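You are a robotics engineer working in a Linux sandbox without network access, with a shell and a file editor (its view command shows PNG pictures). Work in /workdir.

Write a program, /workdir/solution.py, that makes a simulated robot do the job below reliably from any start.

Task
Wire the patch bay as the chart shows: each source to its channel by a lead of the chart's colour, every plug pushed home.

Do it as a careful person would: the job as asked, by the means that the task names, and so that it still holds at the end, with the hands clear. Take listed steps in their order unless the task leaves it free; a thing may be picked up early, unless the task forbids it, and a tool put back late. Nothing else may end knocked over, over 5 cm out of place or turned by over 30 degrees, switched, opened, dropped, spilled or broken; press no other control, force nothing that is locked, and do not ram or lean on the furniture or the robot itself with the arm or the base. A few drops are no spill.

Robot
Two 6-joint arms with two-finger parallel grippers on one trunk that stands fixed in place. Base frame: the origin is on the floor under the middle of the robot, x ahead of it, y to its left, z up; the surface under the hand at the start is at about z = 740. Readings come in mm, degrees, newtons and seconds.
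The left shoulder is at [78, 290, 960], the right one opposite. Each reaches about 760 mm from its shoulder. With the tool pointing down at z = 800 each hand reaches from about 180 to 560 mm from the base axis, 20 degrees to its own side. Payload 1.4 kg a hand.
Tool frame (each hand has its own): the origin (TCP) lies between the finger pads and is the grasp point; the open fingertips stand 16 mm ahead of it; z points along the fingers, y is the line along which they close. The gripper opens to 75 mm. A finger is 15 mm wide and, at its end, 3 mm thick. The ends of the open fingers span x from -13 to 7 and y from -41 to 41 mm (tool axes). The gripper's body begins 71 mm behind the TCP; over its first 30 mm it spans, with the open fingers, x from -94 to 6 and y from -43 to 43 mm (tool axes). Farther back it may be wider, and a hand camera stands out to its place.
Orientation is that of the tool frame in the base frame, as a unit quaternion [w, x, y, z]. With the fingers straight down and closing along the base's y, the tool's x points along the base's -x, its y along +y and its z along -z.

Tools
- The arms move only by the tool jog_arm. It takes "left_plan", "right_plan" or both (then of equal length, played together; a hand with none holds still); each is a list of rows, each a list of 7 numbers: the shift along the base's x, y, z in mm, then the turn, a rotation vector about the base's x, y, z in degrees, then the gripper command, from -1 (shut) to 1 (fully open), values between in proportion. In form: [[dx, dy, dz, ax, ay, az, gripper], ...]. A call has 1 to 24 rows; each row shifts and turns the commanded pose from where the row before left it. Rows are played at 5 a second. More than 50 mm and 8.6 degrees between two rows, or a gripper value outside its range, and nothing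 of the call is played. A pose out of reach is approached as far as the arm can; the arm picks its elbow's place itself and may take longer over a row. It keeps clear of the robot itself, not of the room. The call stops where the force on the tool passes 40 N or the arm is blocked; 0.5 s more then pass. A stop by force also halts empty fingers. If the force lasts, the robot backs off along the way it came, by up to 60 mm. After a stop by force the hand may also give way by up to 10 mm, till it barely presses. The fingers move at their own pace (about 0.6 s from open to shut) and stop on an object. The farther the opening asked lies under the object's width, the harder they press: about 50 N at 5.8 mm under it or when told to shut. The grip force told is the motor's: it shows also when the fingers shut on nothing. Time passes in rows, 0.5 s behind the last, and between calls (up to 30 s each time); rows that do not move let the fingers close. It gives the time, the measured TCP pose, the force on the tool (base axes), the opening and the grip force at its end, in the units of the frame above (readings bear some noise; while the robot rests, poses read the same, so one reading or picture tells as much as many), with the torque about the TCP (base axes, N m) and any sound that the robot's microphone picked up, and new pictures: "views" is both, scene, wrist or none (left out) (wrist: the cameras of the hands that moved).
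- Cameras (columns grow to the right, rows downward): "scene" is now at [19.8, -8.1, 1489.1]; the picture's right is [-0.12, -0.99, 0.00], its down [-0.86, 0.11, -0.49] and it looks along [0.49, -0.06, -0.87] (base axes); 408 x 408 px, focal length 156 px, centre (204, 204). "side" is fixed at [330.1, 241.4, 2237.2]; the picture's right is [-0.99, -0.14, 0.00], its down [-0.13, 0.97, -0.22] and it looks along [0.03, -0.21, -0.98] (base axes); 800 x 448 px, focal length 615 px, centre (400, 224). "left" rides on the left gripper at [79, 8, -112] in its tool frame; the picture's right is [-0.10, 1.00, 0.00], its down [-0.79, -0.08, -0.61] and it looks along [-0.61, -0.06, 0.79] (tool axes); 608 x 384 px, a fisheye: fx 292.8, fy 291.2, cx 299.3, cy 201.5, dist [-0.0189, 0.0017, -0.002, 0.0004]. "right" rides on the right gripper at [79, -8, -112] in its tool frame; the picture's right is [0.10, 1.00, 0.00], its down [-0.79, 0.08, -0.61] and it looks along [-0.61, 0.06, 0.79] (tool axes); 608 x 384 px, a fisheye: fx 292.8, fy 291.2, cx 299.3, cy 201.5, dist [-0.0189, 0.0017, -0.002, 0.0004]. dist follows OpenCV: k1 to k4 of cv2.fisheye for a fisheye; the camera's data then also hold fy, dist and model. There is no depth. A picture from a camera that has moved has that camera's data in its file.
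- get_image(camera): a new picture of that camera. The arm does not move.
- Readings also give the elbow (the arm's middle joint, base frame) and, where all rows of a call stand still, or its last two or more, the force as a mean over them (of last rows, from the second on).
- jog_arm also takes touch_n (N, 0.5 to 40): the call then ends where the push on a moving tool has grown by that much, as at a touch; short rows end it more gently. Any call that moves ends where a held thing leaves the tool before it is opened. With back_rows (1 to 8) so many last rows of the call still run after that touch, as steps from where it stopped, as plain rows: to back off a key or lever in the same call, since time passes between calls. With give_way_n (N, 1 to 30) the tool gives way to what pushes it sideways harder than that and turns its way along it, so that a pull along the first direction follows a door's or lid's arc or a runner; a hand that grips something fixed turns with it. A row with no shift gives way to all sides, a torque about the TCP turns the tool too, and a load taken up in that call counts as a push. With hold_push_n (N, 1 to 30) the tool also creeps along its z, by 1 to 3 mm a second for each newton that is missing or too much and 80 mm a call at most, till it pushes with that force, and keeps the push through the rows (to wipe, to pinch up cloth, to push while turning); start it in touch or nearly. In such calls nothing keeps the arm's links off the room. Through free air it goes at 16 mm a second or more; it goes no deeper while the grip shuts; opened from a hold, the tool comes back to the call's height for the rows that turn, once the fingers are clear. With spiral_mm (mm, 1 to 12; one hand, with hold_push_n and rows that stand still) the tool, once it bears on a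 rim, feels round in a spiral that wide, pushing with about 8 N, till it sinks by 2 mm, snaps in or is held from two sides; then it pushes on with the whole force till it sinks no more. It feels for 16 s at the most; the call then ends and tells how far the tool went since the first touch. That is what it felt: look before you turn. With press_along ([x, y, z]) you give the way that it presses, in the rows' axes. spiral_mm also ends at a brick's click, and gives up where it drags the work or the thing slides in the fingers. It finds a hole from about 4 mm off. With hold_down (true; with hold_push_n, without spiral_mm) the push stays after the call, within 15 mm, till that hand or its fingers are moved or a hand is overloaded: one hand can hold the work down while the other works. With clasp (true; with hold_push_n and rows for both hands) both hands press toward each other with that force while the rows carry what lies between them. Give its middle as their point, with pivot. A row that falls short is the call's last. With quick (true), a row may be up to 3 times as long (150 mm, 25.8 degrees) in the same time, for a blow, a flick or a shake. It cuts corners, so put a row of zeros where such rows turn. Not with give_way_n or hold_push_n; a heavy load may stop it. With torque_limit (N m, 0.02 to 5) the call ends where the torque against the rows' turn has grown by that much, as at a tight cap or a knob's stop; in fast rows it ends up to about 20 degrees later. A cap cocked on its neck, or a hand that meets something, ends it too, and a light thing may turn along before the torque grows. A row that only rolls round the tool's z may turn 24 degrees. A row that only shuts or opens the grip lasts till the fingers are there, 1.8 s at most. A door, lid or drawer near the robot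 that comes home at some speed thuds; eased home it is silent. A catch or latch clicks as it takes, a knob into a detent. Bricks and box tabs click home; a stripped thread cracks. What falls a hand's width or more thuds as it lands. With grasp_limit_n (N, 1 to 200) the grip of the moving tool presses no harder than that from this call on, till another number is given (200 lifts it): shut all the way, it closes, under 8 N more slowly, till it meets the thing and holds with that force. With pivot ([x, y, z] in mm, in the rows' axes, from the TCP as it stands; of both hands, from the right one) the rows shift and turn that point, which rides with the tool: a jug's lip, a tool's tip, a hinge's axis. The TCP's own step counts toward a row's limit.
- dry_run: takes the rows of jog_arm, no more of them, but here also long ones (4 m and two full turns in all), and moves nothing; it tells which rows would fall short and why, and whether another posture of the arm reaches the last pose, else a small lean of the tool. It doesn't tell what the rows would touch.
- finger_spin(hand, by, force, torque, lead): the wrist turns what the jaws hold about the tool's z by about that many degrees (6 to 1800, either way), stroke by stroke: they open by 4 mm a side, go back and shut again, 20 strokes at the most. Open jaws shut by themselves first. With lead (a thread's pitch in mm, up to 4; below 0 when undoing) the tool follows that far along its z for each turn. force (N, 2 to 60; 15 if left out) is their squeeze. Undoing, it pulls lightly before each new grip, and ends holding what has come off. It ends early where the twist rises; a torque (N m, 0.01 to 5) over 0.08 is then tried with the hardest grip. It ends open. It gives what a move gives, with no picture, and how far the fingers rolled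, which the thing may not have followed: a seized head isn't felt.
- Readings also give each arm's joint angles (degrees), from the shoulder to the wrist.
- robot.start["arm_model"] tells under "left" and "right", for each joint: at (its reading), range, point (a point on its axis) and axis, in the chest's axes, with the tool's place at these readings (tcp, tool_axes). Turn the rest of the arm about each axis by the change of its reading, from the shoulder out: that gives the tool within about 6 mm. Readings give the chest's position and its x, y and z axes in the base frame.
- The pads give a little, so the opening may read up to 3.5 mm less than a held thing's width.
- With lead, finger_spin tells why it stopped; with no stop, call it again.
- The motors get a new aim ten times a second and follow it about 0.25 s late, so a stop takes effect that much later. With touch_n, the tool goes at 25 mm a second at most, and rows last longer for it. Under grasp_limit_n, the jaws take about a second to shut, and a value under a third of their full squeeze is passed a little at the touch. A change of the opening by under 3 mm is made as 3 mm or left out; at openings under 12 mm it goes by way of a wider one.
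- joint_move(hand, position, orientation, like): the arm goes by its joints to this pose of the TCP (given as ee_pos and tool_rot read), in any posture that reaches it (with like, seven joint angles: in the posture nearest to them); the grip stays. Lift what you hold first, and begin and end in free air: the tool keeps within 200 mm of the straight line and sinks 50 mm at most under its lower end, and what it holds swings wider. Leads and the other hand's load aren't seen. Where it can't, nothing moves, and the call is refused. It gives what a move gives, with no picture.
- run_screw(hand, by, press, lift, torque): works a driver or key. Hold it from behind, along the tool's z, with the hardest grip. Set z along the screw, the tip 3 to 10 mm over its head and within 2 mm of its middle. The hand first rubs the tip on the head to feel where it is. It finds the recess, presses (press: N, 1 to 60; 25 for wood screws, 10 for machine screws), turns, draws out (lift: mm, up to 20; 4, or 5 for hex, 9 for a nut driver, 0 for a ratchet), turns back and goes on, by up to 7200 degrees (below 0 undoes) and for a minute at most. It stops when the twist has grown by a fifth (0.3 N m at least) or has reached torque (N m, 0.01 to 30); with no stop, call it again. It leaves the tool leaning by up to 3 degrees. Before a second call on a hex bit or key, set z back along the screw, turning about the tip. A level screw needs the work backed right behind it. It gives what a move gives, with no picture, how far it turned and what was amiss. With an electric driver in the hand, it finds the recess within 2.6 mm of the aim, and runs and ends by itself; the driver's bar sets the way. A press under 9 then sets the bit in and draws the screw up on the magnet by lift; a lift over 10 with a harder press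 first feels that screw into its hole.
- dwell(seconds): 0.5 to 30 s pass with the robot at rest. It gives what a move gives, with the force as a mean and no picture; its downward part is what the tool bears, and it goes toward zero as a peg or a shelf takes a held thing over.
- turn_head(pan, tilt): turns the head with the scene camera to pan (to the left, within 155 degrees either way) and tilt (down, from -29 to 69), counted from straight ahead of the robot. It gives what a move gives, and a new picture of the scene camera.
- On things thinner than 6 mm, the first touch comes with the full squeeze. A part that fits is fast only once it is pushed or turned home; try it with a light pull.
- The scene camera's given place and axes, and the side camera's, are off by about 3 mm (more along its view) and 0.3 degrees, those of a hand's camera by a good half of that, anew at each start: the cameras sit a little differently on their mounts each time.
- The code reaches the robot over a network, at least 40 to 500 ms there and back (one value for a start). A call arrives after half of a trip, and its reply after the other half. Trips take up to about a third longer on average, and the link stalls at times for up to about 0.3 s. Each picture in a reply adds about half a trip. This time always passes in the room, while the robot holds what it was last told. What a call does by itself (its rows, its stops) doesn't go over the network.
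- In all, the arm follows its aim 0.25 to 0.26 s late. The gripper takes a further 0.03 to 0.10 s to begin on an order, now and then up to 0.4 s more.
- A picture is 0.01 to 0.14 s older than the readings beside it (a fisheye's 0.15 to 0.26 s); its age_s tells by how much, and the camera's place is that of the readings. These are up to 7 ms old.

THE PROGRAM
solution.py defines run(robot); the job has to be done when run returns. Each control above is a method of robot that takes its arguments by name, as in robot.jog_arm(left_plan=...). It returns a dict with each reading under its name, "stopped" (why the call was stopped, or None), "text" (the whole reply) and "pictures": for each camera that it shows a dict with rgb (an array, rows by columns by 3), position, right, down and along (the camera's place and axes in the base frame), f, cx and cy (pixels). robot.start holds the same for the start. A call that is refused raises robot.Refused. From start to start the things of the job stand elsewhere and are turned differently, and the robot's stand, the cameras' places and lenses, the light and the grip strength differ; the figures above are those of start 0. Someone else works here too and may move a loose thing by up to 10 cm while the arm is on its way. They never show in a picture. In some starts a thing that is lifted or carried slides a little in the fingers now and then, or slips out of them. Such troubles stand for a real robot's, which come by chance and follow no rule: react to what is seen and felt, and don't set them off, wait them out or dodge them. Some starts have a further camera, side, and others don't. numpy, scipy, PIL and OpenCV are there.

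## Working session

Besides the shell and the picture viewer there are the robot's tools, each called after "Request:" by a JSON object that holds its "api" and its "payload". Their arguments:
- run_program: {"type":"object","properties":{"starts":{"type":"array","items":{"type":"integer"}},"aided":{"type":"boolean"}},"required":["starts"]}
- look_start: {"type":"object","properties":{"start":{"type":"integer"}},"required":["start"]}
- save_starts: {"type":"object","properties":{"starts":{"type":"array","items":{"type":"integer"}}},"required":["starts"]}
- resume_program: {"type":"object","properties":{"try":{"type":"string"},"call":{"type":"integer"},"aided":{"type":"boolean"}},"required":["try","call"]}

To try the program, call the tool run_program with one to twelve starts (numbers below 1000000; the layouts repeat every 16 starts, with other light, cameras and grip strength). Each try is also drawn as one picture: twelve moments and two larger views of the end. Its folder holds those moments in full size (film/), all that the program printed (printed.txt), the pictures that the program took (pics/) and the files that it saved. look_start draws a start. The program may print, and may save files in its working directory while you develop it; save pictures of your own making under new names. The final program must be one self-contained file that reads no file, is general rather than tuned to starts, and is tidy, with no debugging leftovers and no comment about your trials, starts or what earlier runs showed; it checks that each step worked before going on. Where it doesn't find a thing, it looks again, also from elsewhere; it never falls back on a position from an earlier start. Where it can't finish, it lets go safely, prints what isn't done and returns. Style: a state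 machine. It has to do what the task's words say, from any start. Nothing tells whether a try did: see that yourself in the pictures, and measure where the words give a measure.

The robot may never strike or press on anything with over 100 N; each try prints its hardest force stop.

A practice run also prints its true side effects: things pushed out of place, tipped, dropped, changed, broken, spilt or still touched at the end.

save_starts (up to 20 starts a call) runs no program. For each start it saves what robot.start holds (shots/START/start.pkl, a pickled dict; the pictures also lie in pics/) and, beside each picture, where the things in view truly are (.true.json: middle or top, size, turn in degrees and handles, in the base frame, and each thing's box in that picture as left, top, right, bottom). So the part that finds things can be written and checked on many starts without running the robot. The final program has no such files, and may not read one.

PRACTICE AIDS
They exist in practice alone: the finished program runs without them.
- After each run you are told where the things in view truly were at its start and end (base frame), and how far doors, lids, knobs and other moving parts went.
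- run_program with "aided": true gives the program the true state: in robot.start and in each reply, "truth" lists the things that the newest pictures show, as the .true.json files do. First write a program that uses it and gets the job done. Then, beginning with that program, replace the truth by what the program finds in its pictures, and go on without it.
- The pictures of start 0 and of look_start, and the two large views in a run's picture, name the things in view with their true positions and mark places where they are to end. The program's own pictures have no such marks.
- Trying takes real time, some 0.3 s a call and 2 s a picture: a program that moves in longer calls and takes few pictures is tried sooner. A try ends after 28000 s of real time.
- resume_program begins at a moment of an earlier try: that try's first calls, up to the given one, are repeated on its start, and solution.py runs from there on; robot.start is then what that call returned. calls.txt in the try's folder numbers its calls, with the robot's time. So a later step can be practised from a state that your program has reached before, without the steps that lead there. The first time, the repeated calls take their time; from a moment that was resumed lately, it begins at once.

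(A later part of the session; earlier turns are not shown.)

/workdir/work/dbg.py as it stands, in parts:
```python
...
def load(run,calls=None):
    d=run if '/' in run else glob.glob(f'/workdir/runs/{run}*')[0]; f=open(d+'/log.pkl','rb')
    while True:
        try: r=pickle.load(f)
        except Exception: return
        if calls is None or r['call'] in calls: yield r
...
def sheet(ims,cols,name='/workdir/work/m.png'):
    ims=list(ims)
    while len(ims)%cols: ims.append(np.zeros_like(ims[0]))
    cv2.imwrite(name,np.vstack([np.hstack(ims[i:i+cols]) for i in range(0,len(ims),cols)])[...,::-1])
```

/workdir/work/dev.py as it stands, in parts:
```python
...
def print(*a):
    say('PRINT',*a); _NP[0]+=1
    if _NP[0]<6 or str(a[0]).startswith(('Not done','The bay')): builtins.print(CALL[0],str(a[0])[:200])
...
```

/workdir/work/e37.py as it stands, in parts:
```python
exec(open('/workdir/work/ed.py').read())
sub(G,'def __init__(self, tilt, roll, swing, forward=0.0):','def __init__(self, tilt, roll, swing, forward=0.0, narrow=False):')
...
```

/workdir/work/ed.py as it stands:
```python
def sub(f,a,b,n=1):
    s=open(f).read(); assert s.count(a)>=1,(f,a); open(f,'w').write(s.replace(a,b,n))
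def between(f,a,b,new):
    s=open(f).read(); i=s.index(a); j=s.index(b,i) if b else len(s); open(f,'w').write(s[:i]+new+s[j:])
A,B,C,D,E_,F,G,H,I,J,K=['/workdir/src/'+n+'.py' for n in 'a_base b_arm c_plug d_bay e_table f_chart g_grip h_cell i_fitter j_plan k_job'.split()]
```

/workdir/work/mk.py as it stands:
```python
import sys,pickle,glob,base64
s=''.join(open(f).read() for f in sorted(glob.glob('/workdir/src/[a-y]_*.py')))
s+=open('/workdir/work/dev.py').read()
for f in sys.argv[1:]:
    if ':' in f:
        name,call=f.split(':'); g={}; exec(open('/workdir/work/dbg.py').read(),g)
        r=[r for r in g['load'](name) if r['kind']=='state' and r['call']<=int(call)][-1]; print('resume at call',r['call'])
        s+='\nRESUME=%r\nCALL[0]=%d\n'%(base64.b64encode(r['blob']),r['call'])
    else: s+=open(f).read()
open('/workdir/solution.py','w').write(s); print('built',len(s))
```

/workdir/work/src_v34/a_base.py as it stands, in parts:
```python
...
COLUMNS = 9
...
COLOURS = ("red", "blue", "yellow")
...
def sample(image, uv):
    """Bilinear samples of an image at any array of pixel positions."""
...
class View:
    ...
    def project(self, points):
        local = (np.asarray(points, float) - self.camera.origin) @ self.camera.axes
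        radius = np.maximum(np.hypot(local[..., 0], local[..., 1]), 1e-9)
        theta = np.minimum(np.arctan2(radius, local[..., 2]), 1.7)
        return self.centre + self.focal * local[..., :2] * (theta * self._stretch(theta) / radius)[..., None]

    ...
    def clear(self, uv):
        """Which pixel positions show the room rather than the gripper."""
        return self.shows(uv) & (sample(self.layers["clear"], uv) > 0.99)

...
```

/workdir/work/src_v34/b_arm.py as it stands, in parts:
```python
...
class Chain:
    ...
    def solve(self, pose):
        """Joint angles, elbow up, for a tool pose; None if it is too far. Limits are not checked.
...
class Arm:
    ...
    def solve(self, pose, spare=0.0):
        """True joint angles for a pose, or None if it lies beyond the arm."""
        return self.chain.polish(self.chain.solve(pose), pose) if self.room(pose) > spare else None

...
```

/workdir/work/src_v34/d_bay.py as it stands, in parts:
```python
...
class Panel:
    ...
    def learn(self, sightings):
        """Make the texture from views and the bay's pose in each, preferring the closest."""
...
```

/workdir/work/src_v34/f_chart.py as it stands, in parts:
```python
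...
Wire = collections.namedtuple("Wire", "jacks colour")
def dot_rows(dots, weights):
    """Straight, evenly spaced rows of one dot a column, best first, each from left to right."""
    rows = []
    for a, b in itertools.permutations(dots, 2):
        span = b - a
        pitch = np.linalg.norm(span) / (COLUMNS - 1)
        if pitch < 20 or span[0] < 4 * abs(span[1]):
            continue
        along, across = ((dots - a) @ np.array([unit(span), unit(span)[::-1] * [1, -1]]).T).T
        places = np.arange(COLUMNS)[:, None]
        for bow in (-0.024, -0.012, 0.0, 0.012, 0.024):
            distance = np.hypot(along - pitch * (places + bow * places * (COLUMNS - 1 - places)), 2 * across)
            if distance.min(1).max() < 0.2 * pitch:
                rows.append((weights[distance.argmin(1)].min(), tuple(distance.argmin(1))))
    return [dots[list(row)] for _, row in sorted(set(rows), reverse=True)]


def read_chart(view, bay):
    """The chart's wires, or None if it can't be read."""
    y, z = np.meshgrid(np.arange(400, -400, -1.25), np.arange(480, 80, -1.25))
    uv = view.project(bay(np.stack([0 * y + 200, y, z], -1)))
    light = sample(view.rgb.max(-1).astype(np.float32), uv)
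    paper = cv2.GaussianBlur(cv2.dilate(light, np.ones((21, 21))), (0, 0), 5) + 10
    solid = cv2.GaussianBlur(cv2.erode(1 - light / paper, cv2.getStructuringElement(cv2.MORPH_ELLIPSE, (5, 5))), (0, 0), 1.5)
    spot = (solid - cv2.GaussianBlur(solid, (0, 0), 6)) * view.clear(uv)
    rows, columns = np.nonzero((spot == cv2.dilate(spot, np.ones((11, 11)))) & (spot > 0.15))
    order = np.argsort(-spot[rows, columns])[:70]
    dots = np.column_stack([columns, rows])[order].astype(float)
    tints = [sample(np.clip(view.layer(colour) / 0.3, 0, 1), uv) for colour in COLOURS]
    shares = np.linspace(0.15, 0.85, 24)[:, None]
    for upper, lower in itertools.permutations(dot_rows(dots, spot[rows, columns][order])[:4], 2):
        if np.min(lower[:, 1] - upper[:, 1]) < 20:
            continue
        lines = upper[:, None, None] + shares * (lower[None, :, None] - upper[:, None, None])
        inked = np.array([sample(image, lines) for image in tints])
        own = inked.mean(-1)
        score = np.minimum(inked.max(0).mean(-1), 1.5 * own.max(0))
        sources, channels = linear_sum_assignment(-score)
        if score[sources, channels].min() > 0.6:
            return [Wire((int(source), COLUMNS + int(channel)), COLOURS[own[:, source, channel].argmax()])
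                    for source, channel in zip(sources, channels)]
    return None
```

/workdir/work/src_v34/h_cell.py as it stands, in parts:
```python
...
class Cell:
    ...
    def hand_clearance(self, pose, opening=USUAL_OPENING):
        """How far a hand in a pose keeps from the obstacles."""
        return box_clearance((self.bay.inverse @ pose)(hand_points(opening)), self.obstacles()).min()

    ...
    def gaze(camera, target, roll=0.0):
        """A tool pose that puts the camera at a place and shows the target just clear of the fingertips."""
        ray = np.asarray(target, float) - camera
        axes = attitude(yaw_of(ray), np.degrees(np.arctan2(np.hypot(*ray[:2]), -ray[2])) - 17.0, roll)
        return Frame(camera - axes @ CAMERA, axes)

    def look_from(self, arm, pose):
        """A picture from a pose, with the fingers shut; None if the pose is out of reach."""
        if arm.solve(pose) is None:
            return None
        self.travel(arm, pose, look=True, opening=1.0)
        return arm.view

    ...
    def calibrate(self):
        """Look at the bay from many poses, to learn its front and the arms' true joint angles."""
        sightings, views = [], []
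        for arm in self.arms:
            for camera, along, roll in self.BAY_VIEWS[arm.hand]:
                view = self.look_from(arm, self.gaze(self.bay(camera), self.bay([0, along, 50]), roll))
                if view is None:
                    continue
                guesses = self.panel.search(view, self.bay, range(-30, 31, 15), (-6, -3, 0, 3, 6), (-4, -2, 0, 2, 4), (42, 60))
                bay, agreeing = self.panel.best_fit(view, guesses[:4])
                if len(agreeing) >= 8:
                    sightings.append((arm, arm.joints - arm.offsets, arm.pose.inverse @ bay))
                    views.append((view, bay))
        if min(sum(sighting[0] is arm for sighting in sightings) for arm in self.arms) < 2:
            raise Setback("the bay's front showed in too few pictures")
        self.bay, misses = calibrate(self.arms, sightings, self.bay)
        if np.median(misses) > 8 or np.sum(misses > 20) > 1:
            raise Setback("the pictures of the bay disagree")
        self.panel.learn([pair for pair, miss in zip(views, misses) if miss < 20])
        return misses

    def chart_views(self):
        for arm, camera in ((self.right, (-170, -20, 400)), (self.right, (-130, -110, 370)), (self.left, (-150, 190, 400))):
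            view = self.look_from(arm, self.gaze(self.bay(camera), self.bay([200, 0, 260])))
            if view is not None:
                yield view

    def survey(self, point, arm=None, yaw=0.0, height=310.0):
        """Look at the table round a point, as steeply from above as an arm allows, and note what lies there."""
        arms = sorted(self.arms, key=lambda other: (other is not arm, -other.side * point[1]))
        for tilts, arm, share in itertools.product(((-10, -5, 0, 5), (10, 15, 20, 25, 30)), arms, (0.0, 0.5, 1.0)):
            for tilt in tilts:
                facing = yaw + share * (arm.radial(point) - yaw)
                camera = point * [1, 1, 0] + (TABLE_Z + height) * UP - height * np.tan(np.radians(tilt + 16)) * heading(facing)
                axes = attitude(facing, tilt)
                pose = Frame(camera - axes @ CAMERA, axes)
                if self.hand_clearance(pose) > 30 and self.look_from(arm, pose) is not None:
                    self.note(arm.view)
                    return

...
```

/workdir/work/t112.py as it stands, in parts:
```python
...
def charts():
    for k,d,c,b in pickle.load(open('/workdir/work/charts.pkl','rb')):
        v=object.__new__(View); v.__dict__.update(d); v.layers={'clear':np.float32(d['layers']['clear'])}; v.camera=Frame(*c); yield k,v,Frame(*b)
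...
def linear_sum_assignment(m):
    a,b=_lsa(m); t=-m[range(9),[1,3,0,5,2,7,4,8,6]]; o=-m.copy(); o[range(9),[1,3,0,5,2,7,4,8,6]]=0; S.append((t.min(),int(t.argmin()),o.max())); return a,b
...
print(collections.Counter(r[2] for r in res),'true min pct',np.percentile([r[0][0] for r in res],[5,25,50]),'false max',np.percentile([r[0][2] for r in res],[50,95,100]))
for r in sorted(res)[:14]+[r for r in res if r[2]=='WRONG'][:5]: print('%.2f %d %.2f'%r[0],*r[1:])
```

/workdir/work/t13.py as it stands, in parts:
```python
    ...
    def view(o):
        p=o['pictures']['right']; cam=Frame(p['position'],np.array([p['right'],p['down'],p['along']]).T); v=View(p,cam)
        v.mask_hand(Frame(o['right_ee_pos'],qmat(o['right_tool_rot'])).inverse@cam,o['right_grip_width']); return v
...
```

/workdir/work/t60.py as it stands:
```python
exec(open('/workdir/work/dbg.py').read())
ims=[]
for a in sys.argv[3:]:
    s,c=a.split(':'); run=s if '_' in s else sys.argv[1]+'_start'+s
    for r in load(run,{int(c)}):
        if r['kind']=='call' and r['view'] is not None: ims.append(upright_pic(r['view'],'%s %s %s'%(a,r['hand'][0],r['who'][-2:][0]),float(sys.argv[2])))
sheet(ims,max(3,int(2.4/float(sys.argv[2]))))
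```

View /workdir/work/m.png

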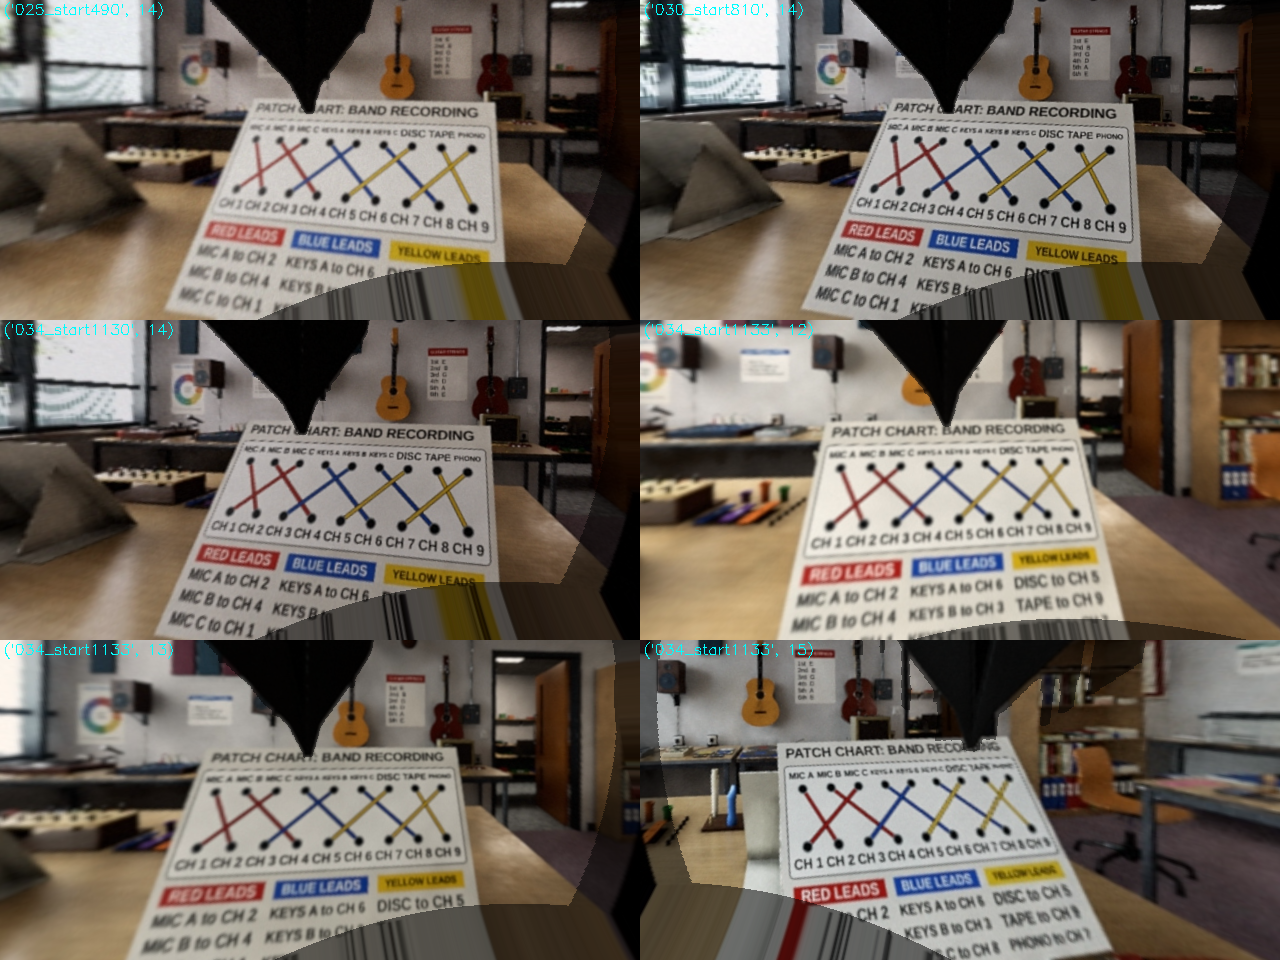

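```bash
cd /workdir && cat > /tmp/e.py <<'E'
exec(open('/workdir/work/ed.py').read())
sub(F,"for bow in (-0.024, -0.012, 0.0, 0.012, 0.024):","for bow in np.linspace(-0.036, 0.036, 10):")
between(F,'def read_chart(view, bay):',None,'''def read_chart(view, bay):
    """The chart's wires, or None if it can't be read."""
    y, z = np.meshgrid(np.arange(400, -400, -1.25), np.arange(480, 80, -1.25))
    uv = view.project(bay(np.stack([0 * y + 200, y, z], -1)))
    flat = sample(view.rgb.astype(np.float32), uv)
    flat /= cv2.GaussianBlur(cv2.dilate(flat, np.ones((21, 21))), (0, 0), 5) + 10      # the paper becomes white
    solid = cv2.GaussianBlur(cv2.erode(1 - flat.max(-1), cv2.getStructuringElement(cv2.MORPH_ELLIPSE, (5, 5))), (0, 0), 1.5)
    spot = (solid - cv2.GaussianBlur(solid, (0, 0), 6)) * view.clear(uv)
    rows, columns = np.nonzero((spot == cv2.dilate(spot, np.ones((11, 11)))) & (spot > 0.08))
    order = np.argsort(-spot[rows, columns])[:70]
    dots = np.column_stack([columns, rows])[order].astype(float)
    r, g, b = cv2.split(cv2.GaussianBlur(flat, (0, 0), 0.8))
    tints = [cv2.dilate(tint, np.ones((1, 3))) for tint in (r - np.maximum(g, b), b - r, np.minimum(r, g) - b)]
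    shares = np.linspace(0.15, 0.85, 24)[:, None]
    for upper, lower in itertools.permutations(dot_rows(dots, spot[rows, columns][order])[:6], 2):
        if np.min(lower[:, 1] - upper[:, 1]) < 20:
            continue
        lines = upper[:, None, None] + shares * (lower[None, :, None] - upper[:, None, None])
        inked = np.array([sample(tint, lines) for tint in tints])
        inked = np.clip(inked / np.maximum(0.6 * inked.max((1, 2, 3), keepdims=True), 0.08), 0, 1) ** 2
        own = inked.mean(-1)
        score = np.minimum(inked.max(0).mean(-1), 1.5 * own.max(0))
        sources, channels = linear_sum_assignment(-score)
        faintest = score[sources, channels].min()
        if faintest > 0.4 and np.sum(score > 0.8 * faintest) == COLUMNS:
            return [Wire((int(source), COLUMNS + int(channel)), COLOURS[own[:, source, channel].argmax()])
                    for source, channel in zip(sources, channels)]
    return None
''')
E
python3 /tmp/e.py; sed -i 's/sorted(res)\[:14\]/sorted(res)[:5]/' work/t112.py; (timeout 280 python3 work/t112.py > /tmp/a.txt &  timeout 280 python3 work/t112.py "(1.0,0.7,(1.1,1,0.85))" > /tmp/b.txt; wait); cat /tmp/a.txt /tmp/b.txt
```

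```text
Counter({'ok': 145, 'none': 3}) true min pct [0.88 0.92 0.93] false max [0.32 0.36 0.38]
0.00 0 0.00 ('025_start490', 14) none
0.00 0 0.00 ('030_start810', 14) none
0.00 0 0.00 ('034_start1130', 14) none
0.68 5 0.34 ('034_start1133', 15) ok
0.76 5 0.30 ('034_start1133', 12) ok
Counter({'ok': 146, 'none': 2}) true min pct [0.77 0.88 0.9 ] false max [0.35 0.39 0.41]
0.00 0 0.00 ('025_start490', 14) none
0.00 0 0.00 ('030_start810', 14) none
0.53 5 0.38 ('030_start810', 16) ok
0.56 5 0.35 ('034_start1133', 15) ok
0.71 5 0.36 ('034_start1130', 16) ok
```

```bash
cd /workdir && cat > work/t113.py <<'E'
s=open('/workdir/work/t112.py').read().split("res=[]")[0]; exec(s)
ims=[]; _dr=dot_rows; Dd=[]
def dot_rows(d,w):
    r=_dr(d,w); Dd[:]=[d,w,r]; return r
for k,v,bay in charts():
    if k not in (('025_start490', 14),('034_start1130', 14),('034_start1133',15),('030_start810',16)): continue
    S.clear(); c=read_chart(v,bay)
    print(k,c is not None,S[:3],len(Dd[0]),Dd[1].min(),len(Dd[2]))
    y, z = np.meshgrid(np.arange(400, -400, -1.25), np.arange(480, 80, -1.25))
    uv = v.project(bay(np.stack([0 * y + 200, y, z], -1)))
    im=sample(v.rgb,uv).copy(); im[~v.clear(uv)]//=2; cv2.putText(im,str(k),(3,14),0,0.5,(0,255,255),1); ims.append(im)
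    for p in Dd[0]: cv2.circle(im,tuple(int(x) for x in p),7,(0,255,0),1)
sheet(ims[:8],2)
E
timeout 500 python3 work/t113.py
```

```text
('025_start490', 14) False [] 70 0.22757673 0
('030_start810', 16) True [(np.float32(0.84068245), 5, np.float32(0.32715687))] 70 0.22392622 2
('034_start1130', 14) False [] 70 0.24323016 1
('034_start1133', 15) True [(np.float32(0.6776617), 5, np.float32(0.33609462))] 70 0.23684067 2
```

View /workdir/work/m.png

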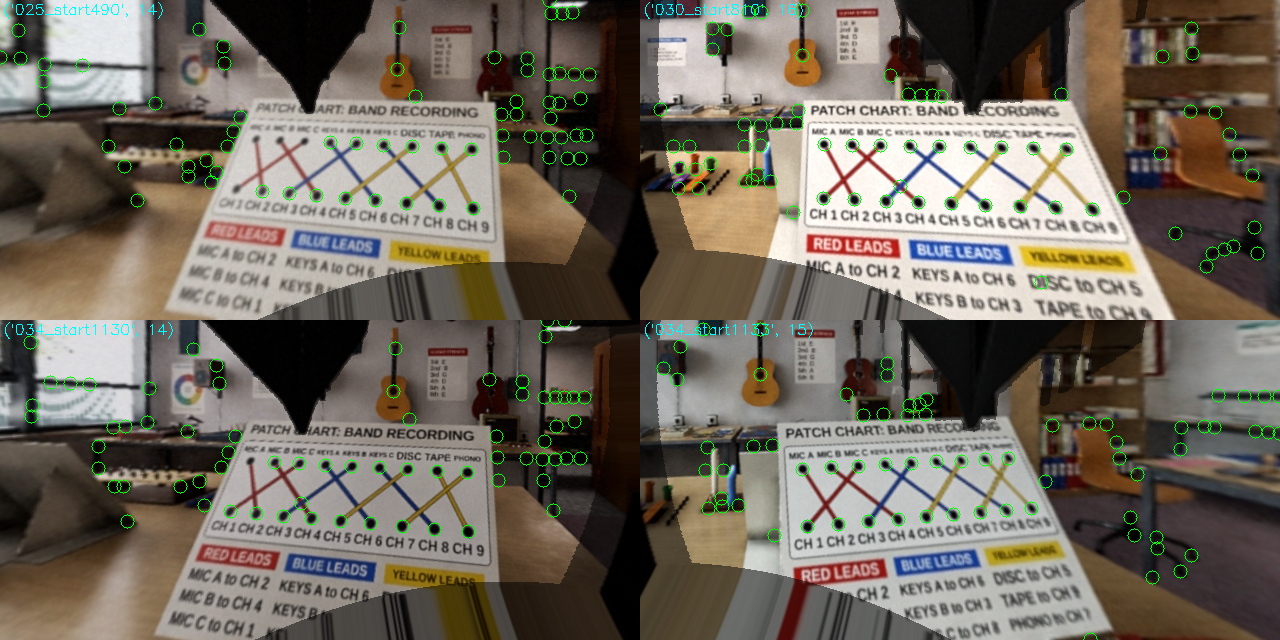

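```bash
cd /workdir && cat > /tmp/e.py <<'E'
exec(open('/workdir/work/ed.py').read())
sub(F,"    spot = (solid - cv2.GaussianBlur(solid, (0, 0), 6)) * view.clear(uv)\n","    spot = (solid - 1.5 * cv2.GaussianBlur(solid, (0, 0), 7)) * view.clear(uv)\n")
sub(F,"(spot > 0.08)","(spot > 0)")
E
python3 /tmp/e.py; (timeout 280 python3 work/t112.py > /tmp/a.txt &  timeout 280 python3 work/t112.py "(1.0,0.7,(1.1,1,0.85))" > /tmp/b.txt; wait); cat /tmp/a.txt /tmp/b.txt;  (timeout 280 python3 work/t112.py "(1.4,0.6,(1.5,1.5,1.7))" > /tmp/a.txt &  timeout 280 python3 work/t112.py "(1.0,0.7,(0.4,0.45,0.5))" > /tmp/b.txt; wait); cat /tmp/a.txt /tmp/b.txt
```

```text
Counter({'ok': 148}) true min pct [0.89 0.92 0.93] false max [0.33 0.36 0.38]
0.68 5 0.34 ('034_start1133', 15) ok
0.76 5 0.30 ('034_start1133', 12) ok
0.84 5 0.33 ('030_start810', 16) ok
0.84 5 0.30 ('034_start1131', 13) ok
0.88 5 0.31 ('032_start0', 13) ok
Counter({'ok': 148}) true min pct [0.78 0.88 0.91] false max [0.35 0.39 0.41]
0.51 5 0.36 ('034_start1133', 15) ok
0.53 5 0.39 ('030_start810', 16) ok
0.64 5 0.31 ('034_start1133', 12) ok
0.71 5 0.35 ('034_start1130', 16) ok
0.73 5 0.33 ('034_start1131', 13) ok
Counter({'ok': 129, 'none': 18, 'WRONG': 1}) true min pct [0.22 0.6  0.82] false max [0.36 0.44 0.48]
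0.00 0 0.00 ('025_start485', 12) none
0.00 0 0.00 ('025_start485', 13) none
0.00 0 0.00 ('025_start490', 13) none
0.00 0 0.00 ('025_start490', 14) none
0.00 0 0.00 ('028_start643', 14) none
0.46 0 0.33 ('025_start481', 14) WRONG
Counter({'ok': 148}) true min pct [0.82 0.89 0.91] false max [0.38 0.42 0.43]
0.64 5 0.40 ('034_start1133', 15) ok
0.74 5 0.37 ('034_start1130', 16) ok
0.76 5 0.37 ('034_start1133', 12) ok
0.78 5 0.33 ('032_start5', 12) ok
0.80 5 0.38 ('030_start810', 16) ok
```

```bash
cd /workdir && cat > /tmp/e.py <<'E'
exec(open('/workdir/work/ed.py').read())
between(H,"    def chart_views(self):","    def survey(",'''    def chart_views(self):
        """Pictures of the chart from several sides, and from ever nearer."""
        places = ((self.right, (-170, -20, 400)), (self.right, (-130, -110, 370)), (self.left, (-150, 190, 400)))
        for nearer, (arm, (x, y, z)) in itertools.product((0, 30, 60), places):
            view = self.look_from(arm, self.gaze(self.bay([x + nearer, y, z - nearer / 2]), self.bay([200, 0, 260 - nearer / 2])))
            if view is not None:
                yield view

''')
sub(H,"        self.panel.learn([pair for pair, miss in zip(views, misses) if miss < 20])\n        return misses\n","        self.panel.learn([pair for pair, miss in zip(views, misses) if miss < 20])\n")
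E
python3 /tmp/e.py; grep -n "calibrate" work/dev.py; cat > work/t114.py <<'E'
exec(open('/workdir/work/dbg.py').read())
for d in sorted(glob.glob('/workdir/runs/034_*')):
    for r in load(d):
        if r['kind']=='state': break
    else: continue
    if r['kind']!='state': continue
    j=pickle.loads(zlib.decompress(r['blob']))
    o=[]
    def lf(arm,pose):
        o.append('%d/%d'%(arm.solve(pose) is not None,j.hand_clearance(pose)))
    j.look_from=lf; list(j.chart_views()); print(d[-4:],*o)
E
timeout 280 python3 work/t114.py; cat work/dev.py
```

```text
1120 1/198 1/157 1/190 1/164 1/126 1/159 1/132 1/97 1/130
1122 1/198 1/157 1/190 1/164 1/126 1/159 1/132 1/97 1/130
1123 1/198 1/157 1/190 1/164 1/126 1/159 1/132 1/97 1/130
1124 1/198 1/157 1/190 1/164 1/126 1/159 1/132 1/97 1/130
1125 1/198 1/157 1/190 1/164 1/126 1/159 1/132 1/97 1/130
1126 1/198 1/157 0/190 1/164 1/126 0/159 1/132 1/97 0/130
1127 1/198 1/157 1/190 1/164 1/126 1/159 1/132 1/97 1/130
1128 1/198 1/157 1/190 1/164 1/126 1/159 1/132 1/97 1/130
1130 1/198 1/157 1/190 1/164 1/126 1/159 0/132 1/97 1/130
1131 1/198 1/157 1/190 1/164 1/126 1/159 1/132 1/97 1/130
1133 1/198 1/157 1/190 1/164 1/126 1/159 1/132 1/97 1/130
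1134 1/198 1/157 1/190 1/164 1/126 1/159 1/132 1/97 1/130

# ===== development harness =====
import pickle,time,sys,types,base64,zlib,traceback,builtins
np.set_printoptions(precision=1,suppress=True,linewidth=220)
_F=open('out.txt','w'); LOG=[]; CALL=[0]; NOW=[0.0]; _LF=open('log.pkl','wb')
_T0=time.time(); CAP=[4200,30]
def say(*a): _F.write('[%d %.0fs] '%(CALL[0],NOW[0])+' '.join(map(str,a))+'\n'); _F.flush()
_NP=[0]
def print(*a):
    say('PRINT',*a); _NP[0]+=1
    if _NP[0]<6 or str(a[0]).startswith(('Not done','The bay')): builtins.print(CALL[0],str(a[0])[:200])
_m=types.ModuleType('sol'); sys.modules['sol']=_m
def _pack(v):
    d=dict(v.__dict__); d['rgb']=cv2.imencode('.jpg',v.rgb,[cv2.IMWRITE_JPEG_QUALITY,97,cv2.IMWRITE_JPEG_SAMPLING_FACTOR,cv2.IMWRITE_JPEG_SAMPLING_FACTOR_444])[1].tobytes()
    d['layers']={'clear':cv2.imencode('.png',v.layers['clear'].astype(np.uint8))[1].tobytes()}; return d
def _unpack(v,d):
    v.__dict__.update(d); v.rgb=cv2.imdecode(np.frombuffer(d['rgb'],np.uint8),1); v.layers={'clear':cv2.imdecode(np.frombuffer(d['layers']['clear'],np.uint8),0).astype(np.float32)}
View.__getstate__=_pack; View.__setstate__=_unpack
Arm.__getstate__=lambda s:{k:v for k,v in s.__dict__.items() if k!='robot'}
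for _k,_v in list(globals().items()):
    if isinstance(_v,type) and (_v.__module__==__name__ or _k in('State','Wire','Hold','Move','Stance')): _v.__module__='sol'; setattr(_m,_k,_v)
def record(kind,**k): pickle.dump(dict(k,kind=kind,call=CALL[0],t=NOW[0]),_LF); _LF.flush()
_take=Arm.take; _send=Arm.send; SENDER=[None]
def send(s,*a): SENDER[0]=s; return _send(s,*a)
Arm.send=send
_ra=Arm.restate_aim
def restate_aim(s): SENDER[0]=s; a=s.adrift; c=s.cut_short; n=CALL[0]; _ra(s); a and say('SYNC',s.hand,c,'refused'*(n==CALL[0]))
Arm.restate_aim=restate_aim
def take(s,reply):
    aim=s.aim; _take(s,reply)
    if s is not SENDER[0]: return
    CALL[0]+=1; NOW[0]=reply['t']
    who=[f.name for f in traceback.extract_stack()[:-1] if f.name not in ('play','run','<module>','take','wrapped','send','_run_code','_run_module_as_main')][-4:]
    F=reply.get(s.hand+'_mean force',reply[s.hand+'_wrist_force'])
    extra=[l for l in reply['text'].split('\n') if l.split(':')[0] not in reply or 'sound' in l or 'reach' in l]
    pic=s.hand in reply['pictures']
    say(' ',s.hand[0],'/'.join(who),s.pose.origin,angles_of(s.pose.axes),'lag',aim-s.reading,'F',F,'w',s.width,'PIC'*pic,reply['stopped'] or '',extra or '')
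    record('call',hand=s.hand,who=who,aim=aim,reading=s.reading,pose=s.pose,F=F,width=s.width,view=s.view if pic else None,mount=s.mount,truth=reply.get('truth'))
Arm.take=take
def snapshot(obj): record('state',blob=zlib.compress(pickle.dumps(obj)))

def _wrap(cls,name,f):
    old=getattr(cls,name)
    def wrapped(self,*a,**k):
        r=old(self,*a,**k); f(self,r,*a); return r
    setattr(cls,name,wrapped)
def hs(p):
    q=p.moved(PLUGGING_GRIPS[0].tool); return '%s pitch %.1f yaw %.1f q %.2f'%(q.centre,np.degrees(np.arcsin(q.axis[2])),q.yaw,p.quality)
def ls(l): return l.colour[0]+('' if l.jack is None else '@%d'%l.jack)+'/'.join('(%d,%d,%d)'%(*p.centre[:2],p.yaw) for p in l.plugs)
_wrap(Fitter,'tip_place',lambda s,r,arm,j:say('TIP',j,r,'held',hs(arm.held),'dir',100*(s.seen_bay.axes.T@arm.pose.axes@arm.held.axis)[1:],'bay',s.seen_bay([0,0,50]),'%.1f'%yaw_of(s.seen_bay.axes[:,0])))
_wrap(Fitter,'pick',lambda s,r,arm,p,g,*a:say('PICKED',p.colour,p.centre,round(p.yaw),(g.tilt,g.roll,g.swing),'w',arm.width,hs(arm.held),'bite %.1f'%bite(arm.held)))
_wrap(Fitter,'depth_seen',lambda s,r,v,j,c:say('DEPTH',j,r))
_wrap(Cell,'note',lambda s,r,v:say('LEADS',' '.join(map(ls,s.leads))))

def jn(j): return 'UL'[j//9]+str(j%9+1)
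def bp(s,p): return '(%d,%d,%d)'%(*s.bay.inverse(p.centre)[:2],wrap(p.yaw-yaw_of(s.bay.axes[:,0])))
def _state(name):
    old=getattr(Job,name)
    def wrapped(s):
        if name in('plan_state','unplug_state','enter_state','check_state','inspect_state','recover_state','search_state'): snapshot(s)
        if name=='plan_state' and (NOW[0]>CAP[0] or s.setbacks>CAP[1]): say('CAPPED'); return State.FINISH
        t=time.process_time(); say('STATE',name); r=old(s)
        if name=='plan_state' and r is State.PICK:
            m=s.current; h=m.hold
            say('MOVE',jn(m.stance.jack)+m.stance.arm.hand[0]+'%+d'%m.stance.roll,h.arm.hand,m.lead.colour,'SHIFT'*s.shifting,'from',bp(s,h.plug),'grip',(h.grip.tilt,h.grip.roll,h.grip.swing),'cost %.1f'%h.cost,'land '+bp(s,m.landing) if m.landing else '','cpu %.1f'%(time.process_time()-t))
        if name=='read_chart_state': say('CHART',s.chart,s.bay.origin,yaw_of(s.bay.axes[:,0]))
        return r
    setattr(Job,name,wrapped)
for _n in [n for n in dir(Job) if n.endswith('_state')]: _state(_n)
_wrap(Job,'find_mate_state',lambda s,r:say('MATE',jn(s.lone_jack),r.name,[bp(s,l.plugs[0]) for l in s.leads if l.jack==s.lone_jack]))
_fh=Fitter.fit_held
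def _fit_held(arm):
    r=_fh(arm)
    if traceback.extract_stack()[-2].name=='pick': say('BOTTOM',hs(r),'slid %.1f'%((r.centre-arm.gripped.centre)@arm.gripped.axis))
    return r
Fitter.fit_held=staticmethod(_fit_held)
def run(robot):
    try:
        if 'RESUME' in globals():
            job=pickle.loads(zlib.decompress(base64.b64decode(RESUME)))
            for a in job.arms: a.robot=robot
        else: job=Job(robot)
        job.run(); say('END bay',job.bay.origin,job.seen_bay.origin,'setbacks',job.setbacks,'real',time.time()-_T0,'cpu',time.process_time(),time.ctime(_T0)); snapshot(job)
    except Exception: say('CRASH',traceback.format_exc()[-1500:]); builtins.print('CRASH')
_bl=Planner.best_layout; LAID=[None]
def best_layout(s,*a):
    r=_bl(s,*a); LAID[0]=r[1]; return r
Planner.best_layout=best_layout
def _laid(s,r):
    laid=LAID[0]; seen=[p for l in s.leads if l.colour==laid.colour for p in l.plugs]; g=s.current.hold.grip
    say('LAID',s.arm.hand[0],(g.tilt,g.roll,int(g.swing)),'bend %d'%wrap(laid.plugs[-1].yaw-laid.plugs[0].yaw-180),*[bp(s,p)+'>'+(bp(s,min(seen,key=p.gap)) if seen else '()') for p in laid.plugs])
_wrap(Job,'shift_state',_laid)
```

```bash
cd /workdir && for d in runs/03[014]_*; do python3 - "$d" <<'E'
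import sys,re,numpy as np
L=open(sys.argv[1]+'/out.txt').read().split('\n')
c=[l for l in L if '] CHART' in l]; e=[l for l in L if 'END bay' in l]
if c and e:
    a=np.array(re.findall(r'\[([-\d\. ]+)\] (-?[\d\.]+)$',c[-1])[0][0].split(),float); b=np.array(re.findall(r'\[([-\d\. ]+)\]',e[0])[0].split(),float)
    t=[float(l.split()[-1]) for l in L if '] TIP' in l]
    print(sys.argv[1][5:],(b-a)[:2].round(0),round(np.linalg.norm(b-a)),t and (t[0],t[-1]),end=' | ')
E
done; echo; awk -F'[[ ]' '$2>=222 && $2<=282' runs/034_start1130/out.txt | grep -v "^\[[0-9]* [0-9]*s\]   " | cut -c1-260
```

```text
030_start802 [19. -6.] 20 (-3.0, 0.4) | 030_start803 [0. 0.] 0 (0.3, 3.0) | 030_start804 [ 29. -11.] 31 (-0.8, 7.9) | 030_start805 [0. 0.] 0 (4.2, 4.1) | 030_start806 [0. 0.] 0 (2.2, 4.2) | 030_start807 [21. -1.] 21 (-5.0, -4.9) | 030_start808 [0. 0.] 0 (0.7, 1.7) | 030_start810 [0. 0.] 0 (3.0, 5.8) | 030_start811 [ 18. -10.] 21 (-7.0, 1.3) | 030_start813 [0. 0.] 0 (-1.6, -4.0) | 030_start814 [0. 0.] 0 (-0.5, 2.4) | 030_start815 [0. 0.] 0 (-0.5, 0.2) | 031_start960 [0. 0.] 0 (-3.7, -1.7) | 031_start961 [20.  3.] 21 (-2.4, -1.6) | 031_start962 [-23.  18.] 30 (-3.4, -4.3) | 031_start964 [20. -4.] 20 (-1.1, 1.2) | 031_start965 [0. 0.] 0 (4.3, 7.1) | 031_start966 [20. -3.] 20 (4.9, 9.8) | 031_start967 [0. 0.] 0 (-5.0, -3.8) | 031_start969 [19. -7.] 20 (-0.3, 8.0) | 031_start971 [ 20. -10.] 22 (-7.0, -0.5) | 031_start972 [0. 0.] 0 (-8.6, -9.1) | 031_start973 [0. 0.] 0 (-1.6, -3.2) | 031_start975 [ 17. -12.] 21 (-0.8, 2.4) | 034_start1120 [0. 0.] 0 (-3.2, -2.6) | 034_start1122 [21.  2.] 21 (-4.1, -4.8) | 034_start1123 [0. 0.] 0 (0.7, -0.1) | 034_start1124 [0. 0.] 0 (-0.3, 2.9) | 034_start1125 [0. 0.] 0 (4.4, 5.3) | 034_start1126 [24. -9.] 26 (2.6, 10.3) | 034_start1127 [0. 0.] 0 (-4.6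, -1.6) | 034_start1128 [19. -7.] 20 (1.3, 7.3) | 034_start1130 [20.  7.] 22 (3.2, 2.1) | 034_start1131 [34.  2.] 34 (-6.4, -4.8) | 034_start1133 [0. 0.] 0 [] | 034_start1134 [0. 0.] 0 (-0.2, 2.9) | 
[224 630s] STATE check_state
[226 634s] DEPTH 13 29.632900942346453
[226 634s] STATE plan_state
[226 634s] STATE find_mate_state
[228 643s] LEADS b(543,-282,90)/(583,-282,90) r(626,-337,91)/(659,-334,90) b(356,239,-93)/(387,238,-94) r(533,304,-89)/(568,311,-63) y(646,294,-71)/(687,302,-72) y(486,-250,-8)/(476,-194,34)
[229 649s] LEADS r(626,-337,91)/(659,-334,90) b(356,239,-93)/(387,238,-94) r(533,304,-89)/(568,311,-63) y(646,294,-71)/(687,302,-72) y(486,-250,-8)/(476,-194,34) b(580,-278,100)/(540,-277,99)
[230 655s] LEADS r(626,-337,91)/(659,-334,90) b(356,239,-93)/(387,238,-94) r(533,304,-89)/(568,311,-63) y(646,294,-71)/(687,302,-72) y(486,-250,-8)/(476,-194,34) b(580,-278,100)/(540,-277,99)
[231 658s] LEADS b(356,239,-93)/(387,238,-94) r(533,304,-89)/(568,311,-63) y(646,294,-71)/(687,302,-72) b(580,-278,100)/(540,-277,99) y(479,-248,-8)/(469,-192,35) r(655,-326,100)/(624,-329,94)
[233 669s] LEADS b(356,239,-93)/(387,238,-94) r(533,304,-89)/(568,311,-63) y(646,294,-71)/(687,302,-72) b(580,-278,100)/(540,-277,99) y(479,-248,-8)/(469,-192,35) r(655,-326,100)/(624,-329,94)
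[234 675s] LEADS b(580,-278,100)/(540,-277,99) y(479,-248,-8)/(469,-192,35) r(655,-326,100)/(624,-329,94) r(532,306,-93)/(566,312,-68) y(645,305,-76)/(686,314,-77) b(398,217,-127)/(365,240,-127)
[236 685s] LEADS r(532,306,-93)/(566,312,-68) y(645,305,-76)/(686,314,-77) b(398,217,-127)/(365,240,-127) b(579,-280,87)/(539,-279,87) y(482,-245,-8)/(472,-190,34) r(660,-323,95)/(627,-325,94)
[237 689s] LEADS r(532,306,-93)/(566,312,-68) y(645,305,-76)/(686,314,-77) b(398,217,-127)/(365,240,-127) b(579,-280,87)/(539,-279,87) y(482,-245,-8)/(472,-190,34) r(660,-323,95)/(627,-325,94)
[239 699s] LEADS r(532,306,-93)/(566,312,-68) y(645,305,-76)/(686,314,-77) b(579,-280,87)/(539,-279,87) y(482,-245,-8)/(472,-190,34) r(660,-323,95)/(627,-325,94) b(399,216,-130)/(366,240,-130)
[241 706s] LEADS r(532,306,-93)/(566,312,-68) y(645,305,-76)/(686,314,-77) b(579,-280,87)/(539,-279,87) y(482,-245,-8)/(472,-190,34) r(660,-323,95)/(627,-325,94) b(399,216,-130)/(366,240,-130)
[242 710s] LEADS r(532,306,-93)/(566,312,-68) y(645,305,-76)/(686,314,-77) b(579,-280,87)/(539,-279,87) y(482,-245,-8)/(472,-190,34) r(660,-323,95)/(627,-325,94) b(399,216,-130)/(366,240,-130)
[244 719s] LEADS b(579,-280,87)/(539,-279,87) y(482,-245,-8)/(472,-190,34) r(660,-323,95)/(627,-325,94) r(526,302,-91)/(560,308,-57) y(677,309,-74)/(638,300,-61) b(394,213,-127)/(361,235,-127)
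[244 719s] PRINT FIND_MATE: the other plug of the lead in channel 5 doesn't show
[244 719s] MATE L5 UNPLUG []
[244 719s] STATE unplug_state
[250 739s] TIP 13 [32.2 -0.3  0.7] held [ 5.7  3.6 -0.4] pitch 2.0 yaw 1.3 q 0.66 dir [-2.1  3.2] bay [503.8  -2.5 791.8] 6.0
[264 779s] STATE shift_state
[277 813s] LEADS b(579,-280,87)/(539,-279,87) y(482,-245,-8)/(472,-190,34) r(660,-323,95)/(627,-325,94) r(526,302,-91)/(560,308,-57) y(677,309,-74)/(638,300,-61) b(394,213,-127)/(361,235,-127) y(467,-136,74)/(470,-432,-66)
[281 822s] LEADS y(482,-245,-8)/(472,-190,34) r(660,-323,95)/(627,-325,94) r(526,302,-91)/(560,308,-57) y(677,309,-74)/(638,300,-61) b(394,213,-127)/(361,235,-127) y(467,-136,74)/(470,-432,-66) b(544,-294,88)/(583,-295,88)
[281 822s] LAID r (42.0, 0, 0) bend -60 (-59,-420,-60)>(-62,-426,-70) (-60,-131,60)>(-45,-130,70)
[281 822s] STATE plan_state
[281 822s] MOVE L5r+0 right yellow  from (-45,-130,70) grip (42.0, 0, 0.0) cost 0.0 land (-124,-105,-60) cpu 1.5
[281 822s] STATE pick_state
```

```bash
cd /workdir && awk -F'[[ ]' '$2>=194 && $2<=228' runs/034_start1130/out.txt | grep PIC | cut -c1-100; timeout 200 python3 work/t60.py 034 0.7 1130:226 1130:228 1130:229 1130:230 1130:231 1130:233
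```

```text
[194 550s]   l check_state/release/follow [451.6 121.7 892.4] [ 5.9 45.5  1.8] lag [ 0.4 -1.5 -0.6  
[195 558s]   l pick_state/travel/move/follow [479.2 294.1 803.3] [-79.9  41.5   0.4] lag [-0.5  1.1 
[199 565s]   l pick_state/pick/shut_at/grip [464.2 301.1 759. ] [-70.1  43.9  -1. ] lag [-0.3  1.5  
[201 568s]   l pick_state/pick/follow/feel_way [464.  294.  798.1] [-70.5  41.7  -2.1] lag [ 0.6 -2.
[201 568s] PICKED yellow [470.7 291.6 747.9] -70 (42.0, 0, 0.0) w 12.1 [ 2.9 -0.2 -1.5] pitch 0.6 ya
[209 590s]   l carry_state/lay/move/follow [412.5  -4.4 885.1] [ 3.9 41.   0.3] lag [-0.1  1.2 -1.2 
[210 594s]   l enter_state/enter/move/follow [426.2 -12.5 789.7] [ 5.6 40.5  0.1] lag [-0.3  1.   0.
[211 596s]   l enter_state/enter/settle [437.6 -10.5 787.6] [ 5.  39.4  0.2] lag [-0.5  1.1 -0.9  0.
[212 600s]   l enter_state/enter/settle [444.8 -13.3 790.4] [ 7.4 41.   0.2] lag [-0.4  1.1 -0.8  0.
[214 603s]   l enter_state/enter/press [462.2 -10.6 788.4] [ 6.9 40.1 -0.2] lag [-1.5  0.5 -1.7 -3.5
[218 616s]   l seat_state/seat/press [478.9  -4.9 787. ] [ 5.4 40.5  0.9] lag [ -3.2  -1.2  -1.7 -12
[219 620s]   l seat_state/seat/press [487.2  -3.3 787.5] [ 5.4 40.2  1.1] lag [ -5.1  -1.3  -3.  -19
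[226 634s]   l check_state/release/follow [460.  -11.9 857.8] [ 5.1 40.5  1.1] lag [ 0.3 -2.  -0.6  
[228 643s]   r look_from/travel/move/follow [ 393.2 -113.3  931.3] [-0.  -5.3  0.4] lag [ 0.4  1.7 -
```

View /workdir/work/m.png

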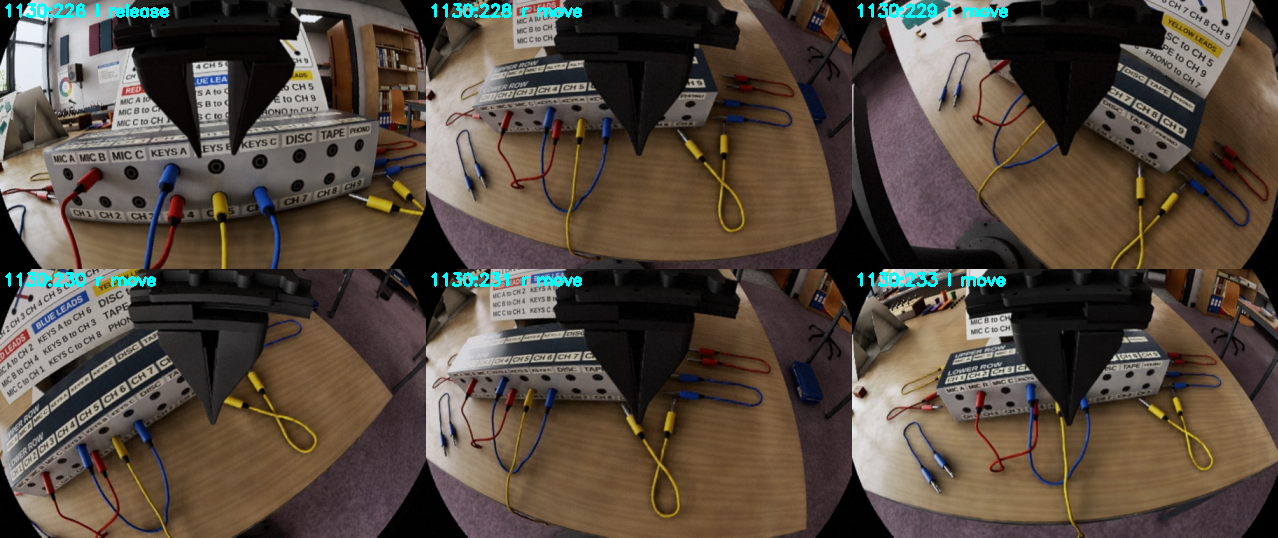

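```bash
cd /workdir && python3 work/mk.py && cp -r src work/src_v35 && python3 -c "import ast;ast.parse(open('solution.py').read())"; df -h /workdir | tail -1; du -sh runs
```

```text
built 137990
/dev/vda        252G   16G   66G  19% /
14G	runs
```

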